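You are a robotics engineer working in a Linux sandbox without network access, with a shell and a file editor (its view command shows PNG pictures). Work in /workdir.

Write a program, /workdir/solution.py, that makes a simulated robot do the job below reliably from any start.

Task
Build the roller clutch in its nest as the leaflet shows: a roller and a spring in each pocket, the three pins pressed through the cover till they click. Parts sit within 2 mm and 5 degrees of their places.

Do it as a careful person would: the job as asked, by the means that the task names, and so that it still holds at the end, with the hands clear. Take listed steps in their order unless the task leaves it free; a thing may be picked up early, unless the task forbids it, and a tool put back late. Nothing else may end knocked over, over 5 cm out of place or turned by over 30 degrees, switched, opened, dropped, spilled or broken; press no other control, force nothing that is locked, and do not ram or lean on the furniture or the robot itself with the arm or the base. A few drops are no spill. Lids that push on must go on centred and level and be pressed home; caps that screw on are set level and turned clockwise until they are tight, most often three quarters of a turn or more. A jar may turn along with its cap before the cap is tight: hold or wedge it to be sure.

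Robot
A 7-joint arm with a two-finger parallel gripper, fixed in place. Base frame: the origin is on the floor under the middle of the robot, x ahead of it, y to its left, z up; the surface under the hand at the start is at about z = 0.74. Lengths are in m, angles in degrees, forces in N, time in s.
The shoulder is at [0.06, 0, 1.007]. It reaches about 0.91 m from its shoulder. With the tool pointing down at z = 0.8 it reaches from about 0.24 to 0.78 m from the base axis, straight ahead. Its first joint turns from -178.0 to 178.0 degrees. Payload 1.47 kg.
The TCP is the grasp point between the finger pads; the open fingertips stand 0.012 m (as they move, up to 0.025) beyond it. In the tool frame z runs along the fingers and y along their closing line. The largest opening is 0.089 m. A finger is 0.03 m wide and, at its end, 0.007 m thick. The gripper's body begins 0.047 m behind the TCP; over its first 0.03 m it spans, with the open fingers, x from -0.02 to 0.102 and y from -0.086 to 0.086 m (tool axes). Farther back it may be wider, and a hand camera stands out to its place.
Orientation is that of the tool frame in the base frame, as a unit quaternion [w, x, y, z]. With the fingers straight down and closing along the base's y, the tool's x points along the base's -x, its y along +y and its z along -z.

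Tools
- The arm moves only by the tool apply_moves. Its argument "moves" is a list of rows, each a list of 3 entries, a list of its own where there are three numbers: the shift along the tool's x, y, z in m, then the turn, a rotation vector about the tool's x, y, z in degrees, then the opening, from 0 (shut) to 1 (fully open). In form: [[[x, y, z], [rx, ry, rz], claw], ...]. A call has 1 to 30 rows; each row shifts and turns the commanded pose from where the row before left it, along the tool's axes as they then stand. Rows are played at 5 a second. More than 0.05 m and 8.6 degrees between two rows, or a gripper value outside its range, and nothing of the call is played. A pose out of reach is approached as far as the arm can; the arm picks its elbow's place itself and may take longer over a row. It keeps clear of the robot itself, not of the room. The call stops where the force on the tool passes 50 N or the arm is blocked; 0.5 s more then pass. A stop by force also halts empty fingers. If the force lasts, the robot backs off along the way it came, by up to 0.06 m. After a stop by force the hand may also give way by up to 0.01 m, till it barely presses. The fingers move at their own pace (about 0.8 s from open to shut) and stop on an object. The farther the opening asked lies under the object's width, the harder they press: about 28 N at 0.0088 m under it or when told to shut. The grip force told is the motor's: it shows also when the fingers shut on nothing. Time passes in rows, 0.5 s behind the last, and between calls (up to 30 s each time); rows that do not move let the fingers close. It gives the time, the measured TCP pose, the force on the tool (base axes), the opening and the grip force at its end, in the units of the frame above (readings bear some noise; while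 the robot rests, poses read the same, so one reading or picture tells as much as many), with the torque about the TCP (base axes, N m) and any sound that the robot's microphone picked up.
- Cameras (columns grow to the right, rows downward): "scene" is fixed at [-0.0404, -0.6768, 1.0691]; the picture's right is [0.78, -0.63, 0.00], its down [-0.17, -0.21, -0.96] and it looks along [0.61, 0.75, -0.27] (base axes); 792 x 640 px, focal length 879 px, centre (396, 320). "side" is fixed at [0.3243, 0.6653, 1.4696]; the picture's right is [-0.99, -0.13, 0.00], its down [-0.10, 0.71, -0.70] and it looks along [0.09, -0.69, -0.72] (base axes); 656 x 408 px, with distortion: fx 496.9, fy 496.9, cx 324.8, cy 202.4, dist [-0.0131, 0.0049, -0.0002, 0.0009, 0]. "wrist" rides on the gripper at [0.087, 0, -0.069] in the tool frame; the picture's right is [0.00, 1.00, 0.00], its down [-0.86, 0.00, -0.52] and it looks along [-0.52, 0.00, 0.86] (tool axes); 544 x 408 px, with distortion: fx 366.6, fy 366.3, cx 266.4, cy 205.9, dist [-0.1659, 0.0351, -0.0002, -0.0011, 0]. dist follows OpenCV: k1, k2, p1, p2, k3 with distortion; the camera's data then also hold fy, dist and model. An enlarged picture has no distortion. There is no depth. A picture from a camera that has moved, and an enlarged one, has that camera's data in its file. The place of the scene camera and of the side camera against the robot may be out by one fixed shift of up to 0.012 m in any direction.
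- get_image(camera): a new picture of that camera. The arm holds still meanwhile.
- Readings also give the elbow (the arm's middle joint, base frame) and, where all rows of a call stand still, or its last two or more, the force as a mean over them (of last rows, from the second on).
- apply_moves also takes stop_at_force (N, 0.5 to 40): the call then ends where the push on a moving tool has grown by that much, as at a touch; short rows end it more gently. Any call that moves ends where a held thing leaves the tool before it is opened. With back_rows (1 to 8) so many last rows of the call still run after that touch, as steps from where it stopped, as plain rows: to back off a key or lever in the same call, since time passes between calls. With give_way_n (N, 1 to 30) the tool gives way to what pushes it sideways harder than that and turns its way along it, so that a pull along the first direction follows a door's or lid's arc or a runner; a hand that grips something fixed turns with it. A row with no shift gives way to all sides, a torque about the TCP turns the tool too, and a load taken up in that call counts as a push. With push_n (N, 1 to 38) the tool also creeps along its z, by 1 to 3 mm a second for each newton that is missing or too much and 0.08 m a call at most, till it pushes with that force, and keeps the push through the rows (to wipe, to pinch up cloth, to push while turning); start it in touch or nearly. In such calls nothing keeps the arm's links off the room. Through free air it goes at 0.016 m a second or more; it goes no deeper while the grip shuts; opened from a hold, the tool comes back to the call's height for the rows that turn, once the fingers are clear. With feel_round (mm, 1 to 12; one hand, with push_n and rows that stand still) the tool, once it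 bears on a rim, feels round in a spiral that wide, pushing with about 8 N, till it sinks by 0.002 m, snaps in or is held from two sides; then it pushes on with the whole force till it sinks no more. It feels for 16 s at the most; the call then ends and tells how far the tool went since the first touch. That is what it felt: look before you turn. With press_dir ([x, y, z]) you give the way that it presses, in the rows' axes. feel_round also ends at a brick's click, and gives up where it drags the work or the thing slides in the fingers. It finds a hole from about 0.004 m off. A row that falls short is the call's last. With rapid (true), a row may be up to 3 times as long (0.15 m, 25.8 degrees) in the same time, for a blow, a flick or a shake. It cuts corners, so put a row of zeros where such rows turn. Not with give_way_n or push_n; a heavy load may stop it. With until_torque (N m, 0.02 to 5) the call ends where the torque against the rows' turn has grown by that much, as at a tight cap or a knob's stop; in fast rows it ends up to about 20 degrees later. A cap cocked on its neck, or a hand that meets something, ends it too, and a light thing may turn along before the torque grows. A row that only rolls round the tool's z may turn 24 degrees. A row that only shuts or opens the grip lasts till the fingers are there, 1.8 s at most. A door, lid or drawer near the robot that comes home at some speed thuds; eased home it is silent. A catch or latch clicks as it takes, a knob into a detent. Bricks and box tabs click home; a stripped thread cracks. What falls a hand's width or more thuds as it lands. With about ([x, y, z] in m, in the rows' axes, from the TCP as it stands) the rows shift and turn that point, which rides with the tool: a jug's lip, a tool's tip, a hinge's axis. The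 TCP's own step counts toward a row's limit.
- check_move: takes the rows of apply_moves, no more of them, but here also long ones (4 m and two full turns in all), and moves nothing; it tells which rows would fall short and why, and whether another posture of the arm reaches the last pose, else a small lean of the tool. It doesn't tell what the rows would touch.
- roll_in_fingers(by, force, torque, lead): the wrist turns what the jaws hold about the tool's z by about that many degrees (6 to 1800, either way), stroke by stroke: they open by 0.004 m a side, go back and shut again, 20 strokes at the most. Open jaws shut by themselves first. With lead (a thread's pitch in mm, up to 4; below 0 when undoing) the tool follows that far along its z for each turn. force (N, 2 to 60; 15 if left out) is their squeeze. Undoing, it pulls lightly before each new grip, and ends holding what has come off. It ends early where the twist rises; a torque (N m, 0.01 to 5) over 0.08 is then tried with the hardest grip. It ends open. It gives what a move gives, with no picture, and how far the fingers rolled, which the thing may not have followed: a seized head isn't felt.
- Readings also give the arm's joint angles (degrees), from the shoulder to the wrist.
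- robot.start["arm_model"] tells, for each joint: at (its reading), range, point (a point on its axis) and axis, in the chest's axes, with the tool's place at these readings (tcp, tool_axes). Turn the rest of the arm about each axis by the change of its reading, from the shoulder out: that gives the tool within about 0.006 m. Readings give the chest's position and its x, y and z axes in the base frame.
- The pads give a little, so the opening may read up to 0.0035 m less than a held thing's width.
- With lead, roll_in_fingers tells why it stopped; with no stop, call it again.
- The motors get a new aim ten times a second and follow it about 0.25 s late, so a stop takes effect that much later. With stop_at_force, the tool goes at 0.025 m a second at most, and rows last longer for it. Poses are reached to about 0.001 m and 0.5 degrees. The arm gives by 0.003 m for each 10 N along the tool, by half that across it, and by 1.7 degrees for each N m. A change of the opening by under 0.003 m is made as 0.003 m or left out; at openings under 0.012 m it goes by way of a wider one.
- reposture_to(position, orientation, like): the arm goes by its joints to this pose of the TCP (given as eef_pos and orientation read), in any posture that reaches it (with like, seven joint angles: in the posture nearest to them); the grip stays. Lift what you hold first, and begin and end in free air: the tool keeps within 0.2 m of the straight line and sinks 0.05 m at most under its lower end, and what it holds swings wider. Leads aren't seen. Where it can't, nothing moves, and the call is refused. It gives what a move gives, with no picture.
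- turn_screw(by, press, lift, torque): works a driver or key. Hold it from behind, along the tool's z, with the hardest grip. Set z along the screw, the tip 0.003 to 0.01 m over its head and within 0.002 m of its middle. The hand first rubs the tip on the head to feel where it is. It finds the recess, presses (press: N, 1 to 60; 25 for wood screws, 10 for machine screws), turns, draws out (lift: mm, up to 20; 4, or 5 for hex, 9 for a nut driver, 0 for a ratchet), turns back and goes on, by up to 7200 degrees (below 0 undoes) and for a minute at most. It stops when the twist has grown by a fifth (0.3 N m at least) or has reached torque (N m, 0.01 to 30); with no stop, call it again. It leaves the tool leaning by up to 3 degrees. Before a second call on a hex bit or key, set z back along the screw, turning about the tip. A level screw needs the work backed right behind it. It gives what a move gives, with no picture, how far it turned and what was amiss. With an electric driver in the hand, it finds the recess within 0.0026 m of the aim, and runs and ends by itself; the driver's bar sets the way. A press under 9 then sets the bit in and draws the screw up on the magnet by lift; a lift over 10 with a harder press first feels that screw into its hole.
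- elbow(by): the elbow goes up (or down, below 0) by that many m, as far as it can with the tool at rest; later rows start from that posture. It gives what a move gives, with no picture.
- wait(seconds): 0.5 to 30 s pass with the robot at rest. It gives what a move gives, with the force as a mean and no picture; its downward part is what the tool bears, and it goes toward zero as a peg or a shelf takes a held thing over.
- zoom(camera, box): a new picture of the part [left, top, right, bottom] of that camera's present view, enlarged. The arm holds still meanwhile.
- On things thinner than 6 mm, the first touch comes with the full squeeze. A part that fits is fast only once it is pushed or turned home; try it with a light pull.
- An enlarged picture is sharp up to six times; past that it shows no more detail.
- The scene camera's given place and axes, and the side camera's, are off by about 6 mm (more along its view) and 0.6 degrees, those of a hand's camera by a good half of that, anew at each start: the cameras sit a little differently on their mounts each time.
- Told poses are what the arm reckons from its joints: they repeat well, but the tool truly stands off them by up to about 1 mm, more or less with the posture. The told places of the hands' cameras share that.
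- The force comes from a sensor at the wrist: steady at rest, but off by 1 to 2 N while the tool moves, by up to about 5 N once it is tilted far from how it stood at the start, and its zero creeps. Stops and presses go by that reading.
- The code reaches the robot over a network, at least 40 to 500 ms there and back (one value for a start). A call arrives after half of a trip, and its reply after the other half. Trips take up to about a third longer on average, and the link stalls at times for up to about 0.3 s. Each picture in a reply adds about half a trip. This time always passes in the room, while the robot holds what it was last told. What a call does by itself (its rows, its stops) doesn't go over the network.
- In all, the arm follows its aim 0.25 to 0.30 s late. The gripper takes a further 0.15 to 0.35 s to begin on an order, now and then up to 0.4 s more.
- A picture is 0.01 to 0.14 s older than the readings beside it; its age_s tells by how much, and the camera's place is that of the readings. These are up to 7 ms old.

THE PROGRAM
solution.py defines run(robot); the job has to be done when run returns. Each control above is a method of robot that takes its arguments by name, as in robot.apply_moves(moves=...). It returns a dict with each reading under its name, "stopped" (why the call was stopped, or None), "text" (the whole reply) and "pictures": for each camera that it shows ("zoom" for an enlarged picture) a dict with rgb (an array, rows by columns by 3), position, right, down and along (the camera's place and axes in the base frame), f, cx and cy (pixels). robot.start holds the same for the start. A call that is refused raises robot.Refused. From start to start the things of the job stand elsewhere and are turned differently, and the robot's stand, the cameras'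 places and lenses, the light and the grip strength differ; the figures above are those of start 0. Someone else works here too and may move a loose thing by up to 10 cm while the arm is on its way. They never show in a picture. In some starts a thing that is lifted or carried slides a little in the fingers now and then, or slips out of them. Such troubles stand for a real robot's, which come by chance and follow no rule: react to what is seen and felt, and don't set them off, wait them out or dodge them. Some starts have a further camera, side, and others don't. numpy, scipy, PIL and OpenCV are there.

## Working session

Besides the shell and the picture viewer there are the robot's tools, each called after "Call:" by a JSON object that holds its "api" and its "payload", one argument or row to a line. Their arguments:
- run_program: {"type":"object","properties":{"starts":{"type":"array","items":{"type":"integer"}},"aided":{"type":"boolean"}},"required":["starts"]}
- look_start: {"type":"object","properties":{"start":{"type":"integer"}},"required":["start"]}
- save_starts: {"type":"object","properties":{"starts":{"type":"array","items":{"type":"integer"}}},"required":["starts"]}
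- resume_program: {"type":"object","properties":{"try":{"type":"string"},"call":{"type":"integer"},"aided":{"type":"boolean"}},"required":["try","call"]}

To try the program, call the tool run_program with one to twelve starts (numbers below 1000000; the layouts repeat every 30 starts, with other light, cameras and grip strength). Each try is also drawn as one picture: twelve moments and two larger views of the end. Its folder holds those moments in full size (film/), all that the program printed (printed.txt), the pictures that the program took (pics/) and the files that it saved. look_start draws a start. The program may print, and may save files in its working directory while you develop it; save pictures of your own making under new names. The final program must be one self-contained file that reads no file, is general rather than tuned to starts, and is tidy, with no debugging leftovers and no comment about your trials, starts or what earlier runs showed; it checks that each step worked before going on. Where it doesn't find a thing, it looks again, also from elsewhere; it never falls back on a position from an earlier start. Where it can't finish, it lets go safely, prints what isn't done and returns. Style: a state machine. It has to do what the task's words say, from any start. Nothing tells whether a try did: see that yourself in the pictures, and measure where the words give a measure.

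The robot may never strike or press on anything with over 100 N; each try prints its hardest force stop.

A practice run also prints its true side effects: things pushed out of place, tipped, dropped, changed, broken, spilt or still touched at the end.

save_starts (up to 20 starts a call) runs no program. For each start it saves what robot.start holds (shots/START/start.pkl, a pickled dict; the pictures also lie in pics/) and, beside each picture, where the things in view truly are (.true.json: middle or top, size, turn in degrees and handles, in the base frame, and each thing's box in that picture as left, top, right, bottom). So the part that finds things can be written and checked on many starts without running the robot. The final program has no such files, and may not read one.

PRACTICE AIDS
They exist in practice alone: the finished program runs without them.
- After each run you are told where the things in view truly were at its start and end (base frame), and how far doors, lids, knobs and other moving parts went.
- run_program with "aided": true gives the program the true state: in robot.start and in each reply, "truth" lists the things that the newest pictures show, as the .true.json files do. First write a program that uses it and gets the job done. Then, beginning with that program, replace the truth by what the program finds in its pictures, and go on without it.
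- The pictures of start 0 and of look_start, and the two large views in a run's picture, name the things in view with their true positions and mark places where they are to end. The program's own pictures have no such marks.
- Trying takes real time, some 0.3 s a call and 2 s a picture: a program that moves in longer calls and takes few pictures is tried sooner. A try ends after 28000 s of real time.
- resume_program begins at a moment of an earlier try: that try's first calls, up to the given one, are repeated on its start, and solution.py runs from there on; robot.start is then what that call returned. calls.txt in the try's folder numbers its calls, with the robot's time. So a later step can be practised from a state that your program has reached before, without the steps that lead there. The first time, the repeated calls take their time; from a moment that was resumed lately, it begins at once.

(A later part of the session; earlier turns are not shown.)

Call:
{"api": "run_program", "payload": {
  "starts": [214,212],
  "aided": true
}}

```text
start 214: the program ran to its end; ended at 825 s after 578 calls; force stops 0; side effects: none; picture: runs/033_start214/film.png
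truly, at the start (base frame, m): clutch roller middle [0.661, 0.273, 0.749], turned 1.0 degrees; accordion spring middle [0.676, 0.374, 0.749], turned 168.0 degrees; clutch roller middle [0.393, 0.366, 0.749], turned 83.0 degrees; accordion spring middle [0.459, 0.352, 0.749], turned 157.0 degrees; clutch roller middle [0.719, 0.224, 0.749], turned 40.0 degrees; accordion spring middle [0.425, 0.253, 0.749], turned 46.0 degrees; clutch roller middle [0.433, 0.018, 0.749], turned 105.0 degrees; accordion spring middle [0.679, 0.473, 0.749], turned -27.0 degrees; clutch roller middle [0.413, 0.084, 0.749], turned -149.0 degrees; accordion spring middle [0.495, 0.426, 0.749], turned 33.0 degrees; clutch roller middle [0.614, 0.482, 0.749], turned -52.0 degrees; accordion spring middle [0.648, 0.314, 0.749], turned 138.0 degrees; bronze thrust ring middle [0.754, -0.157, 0.744], turned 149.0 degrees; inner race middle [0.508, -0.227, 0.757], turned -127.0 degrees; clutch cover middle [0.621, 0.006, 0.748], turned -73.0 degrees; locking pin middle [0.549, -0.09, 0.752], turned -106.0 degrees
truly, at the end (base frame, m): clutch roller middle [0.568, 0.139, 0.773], turned 68.0 degrees; accordion spring middle [0.536, 0.176, 0.773], turned 149.0 degrees; clutch roller middle [0.594, 0.154, 0.773], turned 6.0 degrees; accordion spring middle [0.547, 0.145, 0.773], turned -149.0 degrees; clutch roller middle [0.542, 0.155, 0.773], turned -10.0 degrees; accordion spring middle [0.6, 0.164, 0.773], turned -30.0 degrees; clutch roller middle [0.594, 0.185, 0.773], turned 130.0 degrees; accordion spring middle [0.557, 0.2, 0.773], turned -90.0 degrees; clutch roller middle [0.568, 0.2, 0.773], turned -71.0 degrees; accordion spring middle [0.589, 0.195, 0.773], turned 32.0 degrees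; clutch roller middle [0.542, 0.185, 0.773], turned -141.0 degrees; accordion spring middle [0.579, 0.139, 0.773], turned -92.0 degrees; bronze thrust ring middle [0.568, 0.17, 0.76], turned -173.0 degrees; inner race middle [0.568, 0.169, 0.781], turned -78.0 degrees; clutch cover middle [0.568, 0.17, 0.793], turned -90.0 degrees; locking pin middle [0.526, 0.164, 0.786], turned -138.0 degrees
The clutch is built.

start 212: the program ran to its end; ended at 966 s after 578 calls; force stops 0; side effects: none; picture: runs/033_start212/film.png
truly, at the start (base frame, m): clutch roller middle [0.598, 0.052, 0.749], turned -180.0 degrees; accordion spring middle [0.568, 0.27, 0.749], turned 19.0 degrees; clutch roller middle [0.739, 0.286, 0.749], turned 175.0 degrees; accordion spring middle [0.691, 0.296, 0.749], turned -21.0 degrees; clutch roller middle [0.483, 0.057, 0.749], turned -32.0 degrees; accordion spring middle [0.438, 0.377, 0.749], turned -34.0 degrees; clutch roller middle [0.302, 0.281, 0.749], turned 1.0 degrees; accordion spring middle [0.653, 0.299, 0.745], turned -2.0 degrees; clutch roller middle [0.556, 0.03, 0.749], turned 107.0 degrees; accordion spring middle [0.729, 0.228, 0.749], turned -101.0 degrees; clutch roller middle [0.393, 0.307, 0.749], turned -169.0 degrees; accordion spring middle [0.419, 0.255, 0.749], turned -157.0 degrees; bronze thrust ring middle [0.73, 0.019, 0.744], turned 95.0 degrees; inner race middle [0.504, -0.097, 0.757], turned 14.0 degrees; clutch cover middle [0.483, -0.257, 0.748], turned 9.0 degrees; locking pin middle [0.594, -0.098, 0.752], turned 12.0 degrees
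truly, at the end (base frame, m): clutch roller middle [0.569, 0.2, 0.773], turned -99.0 degrees; accordion spring middle [0.6, 0.163, 0.773], turned -28.0 degrees; clutch roller middle [0.595, 0.154, 0.773], turned 130.0 degrees; accordion spring middle [0.547, 0.145, 0.773], turned 31.0 degrees; clutch roller middle [0.594, 0.185, 0.773], turned -8.0 degrees; accordion spring middle [0.589, 0.194, 0.773], turned 32.0 degrees; clutch roller middle [0.542, 0.185, 0.773], turned -77.0 degrees; accordion spring middle [0.579, 0.139, 0.773], turned 90.0 degrees; clutch roller middle [0.542, 0.154, 0.773], turned 128.0 degrees; accordion spring middle [0.536, 0.175, 0.773], turned 148.0 degrees; clutch roller middle [0.568, 0.139, 0.773], turned -119.0 degrees; accordion spring middle [0.557, 0.2, 0.773], turned -90.0 degrees; bronze thrust ring middle [0.568, 0.17, 0.76], turned -12.0 degrees; inner race middle [0.568, 0.169, 0.781], turned 43.0 degrees; clutch cover middle [0.568, 0.169, 0.793], turned 30.0 degrees; locking pin middle [0.584, 0.209, 0.787], turned 90.0 degrees
The clutch is built.
```

```bash
cd /workdir && python3 dev/sum.py 033; grep -h "^  held" runs/033_start21*/log.txt | cut -c1-160 | head -70
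```

```text
== 033_start212 cpu 69 MB 315 done 18 clock 965.5
  [unwind] [shift roller6 p20] [nudge spring8] [shift spring11 p0] [erect spring11 p63] [nudge spring11] 
  t -0.4 -0. 0.3 -0.2 -0.2 -0.2 | yaw -0.5(-0) -2.1(-2) 1.0(1) -0.2(-0) 2.1(2) 2.0(2) 0.1(-38) | snaps 3
== 033_start214 cpu 74 MB 324 done 18 clock 825.4
  [shift roller3 p10] [shift spring8 p20] [nudge spring8] [nudge spring12] [nudge spring13] [shift pin15 p-10] 
  t -0.5 -0.2 0.2 0.2 -0.6 -0.3 | yaw -0.2(0) -0.9(-1) 1.1(1) -1.8(-2) -0.1(0) 2.1(2) -0.0(-38) | snaps 3
  held exp[ 0.05  0.   26.21] dfoot[ 0.83 -0.04  0.03] dmid[ 0.83 -0.04  0.03] rot[-0.   -0.    0.09] s0.71 true[0.1 0.7 0.8] t0
  held exp[-0.37  0.04 47.01] dfoot[ 0.22 -0.05  0.15] dmid[ 0.22 -0.05  0.15] rot[-0.   -0.   -0.32] s0.62 true[-1.4  0.7  0.2] t0
  held exp[-7.66 -0.02 38.81] dfoot[ 1.06 -0.22 -0.17] dmid[ 1.06 -0.22 -0.17] rot[ 0.  0. -0.] s0.60 true[-1.4 -0.5  0.7] t0
  held exp[ 7.85  0.05 38.53] dfoot[ 0.94 -0.05 -0.49] dmid[ 0.94 -0.05 -0.49] rot[ 0.    0.   -0.03] s0.66 true[0.5 1.2 0.4] t1
  held exp[ 7.69 -0.04 39.  ] dfoot[ 0.53  0.1  -0.7 ] dmid[ 0.53  0.1  -0.7 ] rot[ 0.   -0.    0.14] s0.68 true[-0.6  0.6  0.5] t1
  held exp[ 7.09  0.   38.81] dfoot[ 0.85 -0.02 -0.38] dmid[ 0.85 -0.02 -0.38] rot[ 0. -0.  0.] s0.65 true[-1.1 -0.4  1. ] t0
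  held exp[-5.33 -0.04 33.18] dfoot[ 0.36 -0.05  0.04] dmid[ 0.36 -0.09  0.04] rot[-0.    0.   -0.73] s0.65 true[-1.9  0.6  0.4] t0
  held exp[-7.8   0.02 39.11] dfoot[ 0.62 -0.21 -0.96] dmid[ 0.62 -0.21 -0.96] rot[-0.   -0.   -0.01] s0.59 true[-0.1  0.6  0.8] t0
  held exp[-7.68  0.02 39.34] dfoot[ 1.07 -0.09 -0.64] dmid[ 1.07 -0.09 -0.64] rot[0.   0.   0.06] s0.63 true[-1.   0.4  0.4] t0
  held exp[-7.55  0.03 38.94] dfoot[-0.53  0.04  0.23] dmid[-0.53  0.04  0.23] rot[ 0.    0.   -1.37] s0.73 true[-1.6 -0.5  1. ] t0
  held exp[ 7.39  0.04 38.5 ] dfoot[0.65 0.14 0.45] dmid[0.65 0.14 0.45] rot[-0.   -0.   -0.69] s0.68 true[0.4 1.1 0.6] t2
  held exp[ 7.48 -0.03 38.37] dfoot[-0.13 -0.05  0.6 ] dmid[-0.13 -0.05  0.6 ] rot[-0.    0.   -1.87] s0.72 true[-1.5  0.7  0.3] t1
  held exp[-21.18   0.    22.34] dfoot[-0.24 -0.32  0.55] dmid[-0.24 -0.22  0.55] rot[ 0.   -0.    0.62] s0.78 true[-1.9 -0.6  0.8] t90
  held exp[-3.92  0.04 37.7 ] dfoot[0.25 0.03 0.4 ] dmid[0.25 0.04 0.4 ] rot[ 0.  -0.  -0.1] s0.66 true[-1.8  1.2 -0.2] t2
  held exp[ 7.43  0.   38.74] dfoot[ 0.19  0.13 -0.17] dmid[ 0.19  0.13 -0.17] rot[-0.   -0.   -0.14] s0.73 true[-0.2 -0.8  0.9] t1
  held exp[-7.76 -0.06 37.8 ] dfoot[0.15 0.02 0.4 ] dmid[0.15 0.02 0.4 ] rot[ 0.   -0.   -0.98] s0.64 true[-0.1  1.1  0.8] t1
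  held exp[-7.17 -0.01 38.99] dfoot[-0.55 -0.03  0.32] dmid[-0.55 -0.03  0.32] rot[ 0.   -0.   -1.64] s0.68 true[-1.1  0.4  0.8] t0
  held exp[-0.23 -0.01 30.31] dfoot[ 0.07 -0.07 -0.34] dmid[ 0.07 -0.07 -0.34] rot[ 0.    0.   -0.06] s0.44 true[-0.5  0.8  1.3] t0
  held exp[-5.04  0.02 43.61] dfoot[-0.72 -0.13  0.73] dmid[-0.72 -0.13  0.73] rot[-0.    0.    0.01] s0.48 true[-1.8 -0.1  0.8] t2
  held exp[ 5.19  0.05 43.71] dfoot[-0.57  0.08  0.87] dmid[-0.57  0.08  0.87] rot[ 0.   -0.   -0.01] s0.65
  held exp[-5.65 -0.   43.5 ] dfoot[-0.03 -0.35  0.33] dmid[-0.03 -0.35  0.33] rot[ 0.   -0.    0.02] s0.39
  held exp[ 0.34 -0.   25.69] dfoot[ 0.17 -0.29 -0.3 ] dmid[ 0.17 -0.29 -0.3 ] rot[ 0.   -0.    0.04] s0.74 true[ 0.2  0.4 -0.8] t0
  held exp[-0.41  0.04 47.29] dfoot[ 0.21 -0.25 -0.46] dmid[ 0.21 -0.25 -0.46] rot[ 0.   -0.    0.22] s0.72 true[-0.7  0.8 -0.7] t0
  held exp[-7.48 -0.04 38.07] dfoot[ 1.23 -0.22 -0.88] dmid[ 1.23 -0.22 -0.88] rot[-0.    0.   -0.07] s0.67 true[-0.3 -0.3  0.4] t0
  held exp[-2.47 -0.03 33.45] dfoot[ 0.73 -0.26  0.24] dmid[ 0.73 -0.29  0.24] rot[ 0.    0.   -0.91] s0.68 true[-0.7  0.3  0.3] t0
  held exp[ 7.66 -0.02 38.78] dfoot[ 1.07 -0.24 -0.23] dmid[ 1.07 -0.24 -0.23] rot[ 0.  0. -0.] s0.73 true[0.3 0.5 0. ] t0
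  held exp[ 7.57  0.03 38.59] dfoot[ 1.05 -0.23 -0.2 ] dmid[ 1.05 -0.23 -0.2 ] rot[0.   0.   0.01] s0.78 true[-0.1  0.8 -0.6] t0
  held exp[ 7.   -0.02 38.68] dfoot[ 1.05 -0.29 -0.52] dmid[ 1.05 -0.29 -0.52] rot[-0.  0. -0.] s0.68 true[-0.9  0.4 -0.8] t1
  held exp[-7.58 -0.02 38.89] dfoot[ 1.68 -0.24 -0.97] dmid[ 1.68 -0.24 -0.97] rot[-0.  0.  0.] s0.69 true[1.  0.7 0. ] t0
  held exp[-7.93 -0.06 38.87] dfoot[ 0.77 -0.18 -0.38] dmid[ 0.77 -0.18 -0.38] rot[ 0.    0.   -0.08] s0.66 true[-0.6  0.2  0.5] t1
  held exp[-5.06 -0.02 32.83] dfoot[ 0.28 -0.22 -0.04] dmid[ 0.28 -0.29 -0.04] rot[ 0.    0.   -1.24] s0.78 true[ 0.7  0.7 -0.7] t0
  held exp[-7.85 -0.02 38.82] dfoot[ 0.26 -0.08  0.66] dmid[ 0.27 -0.08  0.66] rot[ 0.   -0.   -2.43] s0.67 true[-0.5 -0.  -0.1] t0
  held exp[ 8.2  -0.   38.26] dfoot[ 0.   -0.13  0.22] dmid[ 0.   -0.13  0.22] rot[-0.   0.  -1.8] s0.74 true[-0.   0.3 -0.1] t0
  held exp[ 7.83  0.01 38.67] dfoot[-0.4  -0.04  0.35] dmid[-0.4  -0.04  0.35] rot[ 0.    0.   -0.97] s0.68 true[-0.8  1.1 -0.8] t1
  held exp[ 7.54 -0.02 38.39] dfoot[-0.43 -0.17  0.36] dmid[-0.43 -0.17  0.36] rot[-0.   -0.   -2.02] s0.78 true[-1.6  0.5 -0. ] t1
  held exp[-7.2   0.02 38.43] dfoot[ 0.22 -0.31  0.35] dmid[ 0.22 -0.31  0.35] rot[ 0.   -0.   -1.42] s0.69 true[ 1.1  0.5 -0.1] t0
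  held exp[-7.73  0.   38.39] dfoot[-0.08 -0.09  0.4 ] dmid[-0.08 -0.09  0.4 ] rot[-0.    0.   -3.19] s0.67 true[-0.  1. -0.] t0
  held exp[-0.5  -0.02 30.39] dfoot[ 0.52 -0.27 -0.75] dmid[ 0.52 -0.27 -0.75] rot[-0.   -0.    0.01] s0.59 true[0.9 0.5 0.3] t0
  held exp[ 3.33  0.01 42.14] dfoot[-0.1  -0.52  0.36] dmid[-0.1  -0.4   0.36] rot[-0.   -0.   -3.31] s0.74
  held exp[-5.07  0.05 43.99] dfoot[-0.16 -0.46  0.56] dmid[-0.16 -0.46  0.56] rot[-0.    0.    0.01] s0.48
  held exp[ 4.53  0.01 43.51] dfoot[ 0.14 -0.27  0.89] dmid[ 0.14 -0.27  0.89] rot[-0.   -0.   -0.08] s0.68 true[ 0.2  0.8 -0.7] t1
  held exp[-5.06  0.   43.49] dfoot[ 0.2  -0.4  -0.06] dmid[ 0.2  -0.4  -0.06] rot[-0. -0.  0.] s0.61
```

View /workdir/runs/033_start214/film.png

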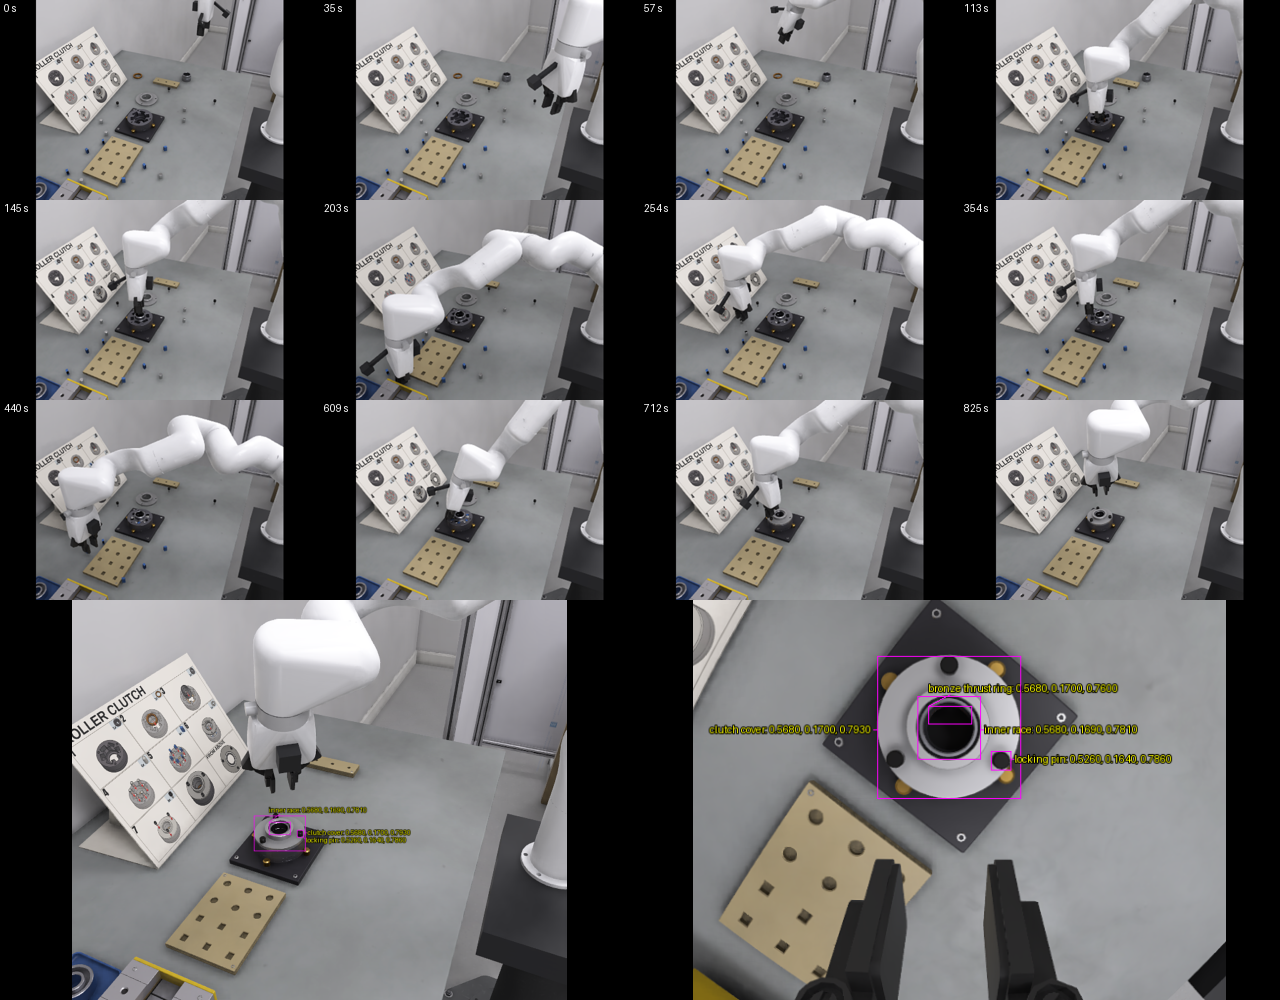

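```bash
cd /workdir && ./build.sh final && python3 dev/lint.py && cat src/b_shapes.py src/e_find.py && grep -n -i -E "debug|trial[^s\[:,]|start [0-9]|TODO|truth|open\(" solution.py | head -20
```

```text
undefined {'trouble'}
unused {'__matmul__', '__call__', '_'}
attrs? set()
long []
# ---------------------------------------------------------------- models of the parts

def circle(radius, z, centre=(0, 0), count=None):
    """Points on a level circle, each followed by its tangent."""
    a = np.linspace(0, 2 * np.pi, count or int(16 + 2 * radius), endpoint=False)
    return np.c_[centre[0] + radius * np.cos(a), centre[1] + radius * np.sin(a), z + 0 * a, -np.sin(a), np.cos(a), 0 * a]


def line(a, b):
    """Points on a straight edge, each followed by its tangent."""
    a, b = vec(*a), vec(*b)
    length = np.linalg.norm(b - a)
    t = np.linspace(0, 1, int(length / 1.5) + 3)[1:-1, None]
    return np.c_[a + t * (b - a), np.tile((b - a) / length, (len(t), 1))]


class Shape:
    """A solid swept round its z axis, with the edges that it shows in a picture."""
    RAY = vec(0.5, 1, 2, 3.5, 5.5, 8, 11, 15, 20, 26, 33, 42)

    def __init__(self, profile, edges, walls=()):
        self.edges, self.walls = np.vstack(edges), walls
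        self.radius, self.height = np.max(profile, axis=0)
        self.middle = vec(0, 0, self.height / 2)
        self.hull = np.vstack([circle(r, z, count=24)[:, :3] for r, z in profile])
        solid = np.zeros((int(self.height * 10) + 5, int(self.radius * 10) + 5), np.uint8)
        cv2.fillPoly(solid, [np.int32(np.array(profile) * 10)], 1)
        solid[0] = 0
        self.solid = cv2.erode(solid, np.ones((5, 5), np.uint8)) > 0

    def radial(self, points):
        return np.hypot(points[..., 0], points[..., 1])

    def outline(self, eye):
        """The edges seen from `eye` (in the part's frame), flanks of round walls included."""
        edges = [self.edges]
        for radius, low, high in self.walls:
            if np.hypot(*eye[:2]) > 2 * radius:
                spread = np.degrees(np.arccos(radius / np.hypot(*eye[:2])))
                for side in (-spread, spread):
                    foot = radius * toward(heading(eye) + side)
                    edges.append(line(foot + low * UP, foot + high * UP))
        edges = np.vstack(edges)
        sight = eye - edges[:, :3]
        sight /= np.linalg.norm(sight, axis=1, keepdims=True)
        probes = edges[:, None, :3] + sight[:, None] * self.RAY[:, None]
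        rows = np.clip(probes[..., 2] * 10, 0, self.solid.shape[0] - 1).astype(int)
        columns = np.clip(self.radial(probes) * 10, 0, self.solid.shape[1] - 1).astype(int)
        end_on = np.abs((sight * edges[:, 3:]).sum(1)) > 0.97
        return edges[~self.solid[rows, columns].any(1) & ~end_on]


class SpringShape(Shape):
    """The folded strip fills a prism whose long faces are slightly slanted."""
    HALF_LENGTH, HALF_WIDTH, SLANT, HEIGHT = 5.36, 3.84, -0.113, 19.0

    def __init__(self, end_only=False):
        a, b, h = self.HALF_LENGTH, self.HALF_WIDTH, self.HEIGHT
        corners = [(x, y + self.SLANT * x) for x, y in ((a, b), (-a, b), (-a, -b), (a, -b))]
        edges = []
        for first, second in zip(corners, corners[1:] + corners[:1]):
            edges.append(line((*first, h), (*second, h)))
            if not end_only:
                edges += [line((*first, 0), (*second, 0)), line((*first, 0), (*first, h))]
        super().__init__([(0, 0), (a, 0), (a, h), (0, h)], edges)
        self.hull = np.array(list(product((-5.25, 5.25), (-4.35, 4.35), (0, h))))

    def radial(self, points):
        across = np.abs(points[..., 1] - self.SLANT * points[..., 0]) * self.HALF_LENGTH / self.HALF_WIDTH
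        return np.maximum(np.abs(points[..., 0]), across)


def turned(profile, rims, walls, more=()):
    return Shape(profile, [circle(*rim) for rim in rims] + list(more), walls)


HOUSING_TOP, POCKET_FLOOR, RING_SEAT, PLATE_TOP, COVER_PLATE = 44.0, 24.0, 16.0, 12.0, 6.0
PIN_CIRCLE, FIRST_HOLE, SPRING_PLACE, POCKET_END = 42.17, -22.05, 11.0, 15.85


def housing_shape():
    pocket = [(25, -7.29), (37.4, -7.29), (38.03, 6.55), (36.97, 16.65), (24.21, 16.65), (24.21, 9)]
    rim = np.vstack([line((*a, HOUSING_TOP), (*b, HOUSING_TOP)) for a, b in zip(pocket, pocket[1:])])
    pockets = [(rim.reshape(-1, 3) @ turn(z=60 * k).T).reshape(-1, 6) for k in range(6)]
    holes = [circle(3.9, HOUSING_TOP, PIN_CIRCLE * toward(FIRST_HOLE + 120 * k)) for k in range(3)]
    profile = [(25, PLATE_TOP), (50, PLATE_TOP), (50, HOUSING_TOP), (25, HOUSING_TOP)]
    return turned(profile, [(49.75, HOUSING_TOP)], [], pockets + holes)


COVER_PROFILE = [(21.3, 0), (50.5, 0), (50.5, 5.4), (50, 6), (47, 6), (47, 5), (37, 5), (37, 6), (28.3, 6), (28.3, 16.3),
                 (27.6, 17), (22, 17), (21.3, 16.3)]
COVER_HOLES = [circle(radius, z, PIN_CIRCLE * toward(angle), count)
               for (radius, z, count), angle in product(((3.35, 5.3, 30), (4.2, 6, 15)), (0, 120, 240))]
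SHAPES = {
    "housing": housing_shape(),
    "ring": turned([(17.5, 0), (24, 0), (24, 7.1), (23.1, 8), (18, 8), (17.5, 7.5)],
                   [(23.1, 8), (18, 8), (24, 7.1), (17.5, 7.5), (24, 0.5)], []),
    "race": turned([(17, 0), (24, 0), (24, 19.4), (23.4, 20), (21, 20), (21, 32.5), (19.5, 34), (17.8, 34), (17, 33.2)],
                   [(19.5, 34), (17.8, 34), (21, 32.5), (17, 33.2), (23.4, 20), (24, 0.5), (23.3, 0), (17.8, 0), (17, 0.7)],
                   [(24, 1, 19), (21, 21, 32)]),
    "cover": turned(COVER_PROFILE, [(50, 6), (27.6, 17), (22, 17)], [], COVER_HOLES),
    "cover holes": turned(COVER_PROFILE, [], [], COVER_HOLES),
    "roller": turned([(0, 0), (5.2, 0), (6, 0.8), (6, 18.2), (5.2, 19), (0, 19)],
                     [(5.2, 19), (6, 18.2), (6, 0.8), (5.2, 0)], [(6, 1, 18)]),
    "spring": SpringShape(),
    "spring end": SpringShape(end_only=True),
    "roller end": turned([(0, 18), (6, 18), (5.2, 19), (0, 19)], [], [], [circle(5.2, 19, count=60)]),
    "pin": turned([(0, 0), (2.4, 0), (3, 0.6), (3, 16), (6, 16), (6, 24), (5, 25), (0, 25)],
                  [(5, 25), (6, 24), (6, 16), (3, 0.6)], [(6, 16, 24), (3, 1, 16)]),
}


# ---------------------------------------------------------------- finding the parts

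SMALL = ("roller", "spring", "pin")
MIRROR = np.diag([1.0, -1.0, 1.0])      # a spring that stands on its other end looks like its mirror image


@dataclass(eq=False)
class Part:
    kind: str
    pose: Pose
    score: float = 0.0

    @property
    def shape(self):
        return SHAPES[self.kind]

    @property
    def middle(self):
        return self.pose(self.shape.middle)

    @property
    def corners(self):
        return self.pose(self.shape.hull)

    @property
    def level(self):
        """The height of its lowest point."""
        return self.corners[:, 2].min()

    @property
    def merit(self):
        """Its score, with an allowance for the likeliest attitude, less a fine for reaching into the bench."""
        return self.score + 0.06 * self.upright + 0.03 * min(self.level + 1.5, 0)

    def spun(self, z, x=0.0, y=0.0):
        """The same part turned about its middle."""
        return Part(self.kind, Pose(self.middle, turn(x, y, z)) @ self.pose.shifted(-self.middle))

    @property
    def upright(self):
        tilt = self.pose.tilt
        tilt = tilt if self.kind in ("pin", "race", "cover") else min(tilt, 180 - tilt)
        return tilt < (8 if self.kind in SMALL else 3)


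def cell_of(points):
    at = np.clip(np.rint((np.asarray(points)[..., :2] - CORNER) / CELL), 0, vec(*CELLS) - 1).astype(int)
    return at[..., 0], at[..., 1]


def from_point(p):
    return np.hypot(GRID[..., 0] - p[0], GRID[..., 1] - p[1])


def level_edges(view, z):
    """A picture's edge pixels laid on a level: places, directions of their normals, and length of each."""
    rows, columns = np.nonzero(view.edge)
    pixels, angle = np.c_[columns, rows].astype(float), view.normal[rows, columns].astype(float)
    points = view.onto_level(pixels, z)
    along = view.onto_level(pixels + np.c_[-np.sin(angle), np.cos(angle)], z) - points
    return points, np.arctan2(along[:, 0], -along[:, 1]), np.linalg.norm(along, axis=1)


def peaks(votes, least, spacing, most):
    found = np.argwhere((votes == ndimage.maximum_filter(votes, int(spacing / CELL))) & (votes > least))
    return [GRID[i, j] for i, j in sorted(found, key=lambda at: -votes[at[0], at[1]])[:most]]


def round_spots(views, rims, where):
    """Places where level circles (radius, height) may have their centre."""
    votes = np.zeros(CELLS)
    for view in views:
        tally = np.zeros(CELLS)
        for radius, z in rims:
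            points, angle, length = level_edges(view, z)
            for side in (-radius, radius):
                centres = points[:, :2] + side * np.c_[np.cos(angle), np.sin(angle)]
                np.add.at(tally, cell_of(centres), length / radius)
        votes = np.maximum(votes, cv2.GaussianBlur(tally, (0, 0), 1.2))
    return peaks(votes * where, 0.08, 30, 6)


def small_spots(views, where):
    """Places where edges of all directions crowd together, as they do round a small part."""
    votes, weights = np.zeros(CELLS), np.full(CELLS, 1e-3)
    for view in views:
        points, angle, length = level_edges(view, 13)
        sums = np.zeros((3, *CELLS))
        for layer, weight in zip(sums, (1, np.cos(2 * angle), np.sin(2 * angle))):
            np.add.at(layer, cell_of(points), length * weight)
            layer[:] = cv2.GaussianBlur(layer, (0, 0), 5 / CELL) / CELL ** 2
        steepness = view.camera.p[2] / np.hypot(view.camera.p[2], from_point(view.camera.p))
        weight = view.laid_flat(True, 13, 12) * steepness ** 6
        votes += weight * (sums[0] - np.hypot(sums[1], sums[2]))
        weights += weight
    return [spot for spot in peaks(votes / weights, 0.07, 14, 600) if where[cell_of(spot)]]


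def attitudes(kind):
    """The ways in which a part of this kind may stand, lean or lie."""
    def spun(axes, period, step):
        return [turn(z=angle) @ axes for angle in range(0, period, step)]

    level, lying = np.eye(3), turn(y=90)
    if kind == "housing":
        return spun(level, 120, 4)
    if kind == "roller":
        return [level] + spun(lying, 180, 20) + spun(turn(y=50), 360, 45)
    if kind == "pin":
        leaning = [axes for tilt in (35, 60, 115, 140) for axes in spun(turn(y=tilt), 360, 30)]
        return [level, turn(y=180)] + spun(turn(y=84), 360, 20) + leaning
    if kind == "spring":
        return [*spun(level, 180, 15), *spun(MIRROR, 180, 15), *spun(lying, 360, 15), *spun(lying @ turn(z=90), 360, 15)]
    leaning = spun(turn(y=10), 360, 60) + spun(turn(y=21), 360, 30) + spun(turn(y=32), 360, 20)
    return [level] + leaning + {"race": [turn(y=180)] + spun(lying, 360, 15), "ring": spun(lying, 180, 15)}.get(kind, [])


def resting(kind, axes, spot, level):
    """The pose with that attitude whose middle is over `spot` and whose lowest point is on `level`."""
    shape = SHAPES[kind]
    p = spot - axes @ shape.middle
    return Pose((p[0], p[1], level - (shape.hull @ axes[2]).min()), axes)


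def seeing(views, point, most=4, margin=6):
    """The pictures that show a point, the most central first."""
    shown = [view for view in views if view.shows(view.project(point), margin * view.scale(point))]
    return sorted(shown, key=lambda view: np.abs(view.project(point) / view.size - 0.5).max())[:most]


def colour_at(views, point, bench_hue):
    """Blueness and brightness (as log ratios) of a small patch, against those of the bench."""
    shades = []
    for view in views:
        patch = view.project(point + np.array(list(product((-1.5, 0, 1.5), (-1.5, 0, 1.5), (0,)))))
        shades.append((float(np.median(view.lookup(view.hue, patch)[:, 1])) - bench_hue[1],
                       float(np.median(view.lookup(view.light, patch))) - np.percentile(np.float32(view.light[::8, ::8]), 65)))
    return np.median(shades, axis=0)


def colour_suits(views, part, bench_hue):
    """Springs are blue, pins have a black head, the ring is bronze, and rollers are grey unless they mirror something."""
    point = part.pose({"pin": (0, 0, 20.5), "ring": (20.5, 0, 8)}.get(part.kind, part.shape.middle))
    blueness, brightness = colour_at(views, point, bench_hue)
    if part.kind == "roller":
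        return any(abs(blue) < 0.3 and bright > -1.1 for blue, bright in (colour_at([view], point, bench_hue) for view in views))
    suits = {"spring": blueness > 0.35, "pin": abs(blueness) < 0.3 and brightness < -0.5, "ring": blueness < -0.3}
    return suits.get(part.kind, True)


def match_holes(views, pose, span=60):
    """The cover turned about its own axis till its holes lie where the pictures show them, and their score."""
    holes = SHAPES["cover holes"]
    turned_poses = [pose @ Pose(axes=turn(z=angle)) for angle in np.arange(-span, span, 1.5)]
    ranked = sorted(turned_poses, key=lambda trial: -slide(views, holes, trial, 0, 1.0)[1])
    found, score = max((fit(views, holes, trial, vec(0.4, 0.4, 0, 0, 0, 10), 1.0, pose.axes) for trial in ranked[:4]),
                       key=lambda trial: trial[1])
    return pose @ Pose(axes=turn(z=(pose.inverse() @ found).yaw)), score


def refitted(views, part, reach):
    """The part drawn onto the pictures' edges; one that is nearly upright is taken to stand level."""
    if not part.upright:
        part = Part(part.kind, *fit(views, part.shape, part.pose, FREE, reach))
    if part.upright:
        axis = part.pose.axes[:, 2]
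        level = part.spun(0, *np.degrees(np.cross(axis, np.sign(axis[2]) * UP)[:2]))
        part = Part(part.kind, *fit(views, part.shape, level.pose, STANDING, reach))
    return part


def polished(views, part):
    """The part refitted from other heights and attitudes nearby, since close rims and highlights catch a model wrongly."""
    for _ in range(3):
        starts = [Part(part.kind, part.pose.shifted(rise * UP)) for rise in (0, -1.5, 1.5, -3.5, 3.5, -6)]
        if not part.upright:
            starts += [part.spun(angle) for angle in (-3, 3, -6, 6, -9, 9, -12, 12)]
            starts += [part.spun(0, *lean) for lean in product((-6, 0, 6), repeat=2)]
            if part.pose.tilt < 15:
                starts.append(Part(part.kind, resting(part.kind, turn(z=part.pose.yaw), part.middle, part.level)))
        trials = [refitted(views, Part(part.kind, slide(views, part.shape, start.pose, 2.5, 0.5)[0]), 0.8) for start in starts]
        before, part = part, max(trials + [part], key=lambda trial: trial.merit)
        if part.merit < before.merit + 0.03:
            break
    return part


def identify(views, kinds, spot, level, reach, bench_hue=None, closely=False):
    """The part, of one of these kinds, that best explains the pictures near a spot; None if none does."""
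    trials = []
    for kind in kinds if views else ():
        stride = 1.5 if reach > 7 or kind not in SMALL else 1.0
        slid = [slide(views, SHAPES[kind], resting(kind, axes, spot, level), reach, stride) for axes in attitudes(kind)]
        ranked = sorted(slid, key=lambda trial: -trial[1] - 0.05 * (trial[0].tilt == 0))[:5 if kind == "spring" else 3]
        for pose, _ in ranked + [slid[0]] * (kind not in SMALL and slid[0] not in ranked):
            part = Part(kind, pose)
            if kind == "cover":
                play = (STANDING if part.upright else FREE) * (1, 1, 2, 1, 1, 0)
                part.pose = match_holes(views, fit(views, part.shape, pose, play, 2.5)[0])[0]
            if kind == "housing" or colour_suits(views, part, bench_hue):
                part = refitted(views, part, 1.6)
                trials.append(polished(views, part) if closely else part)
    return max(trials, key=lambda part: part.merit, default=None)

grep: Unmatched [, [^, [:, [., or [=
```

```bash
cd /workdir && cp -r src src_v10 && cp solution.py dev/final_v10.py
```

```text
(no output)
```

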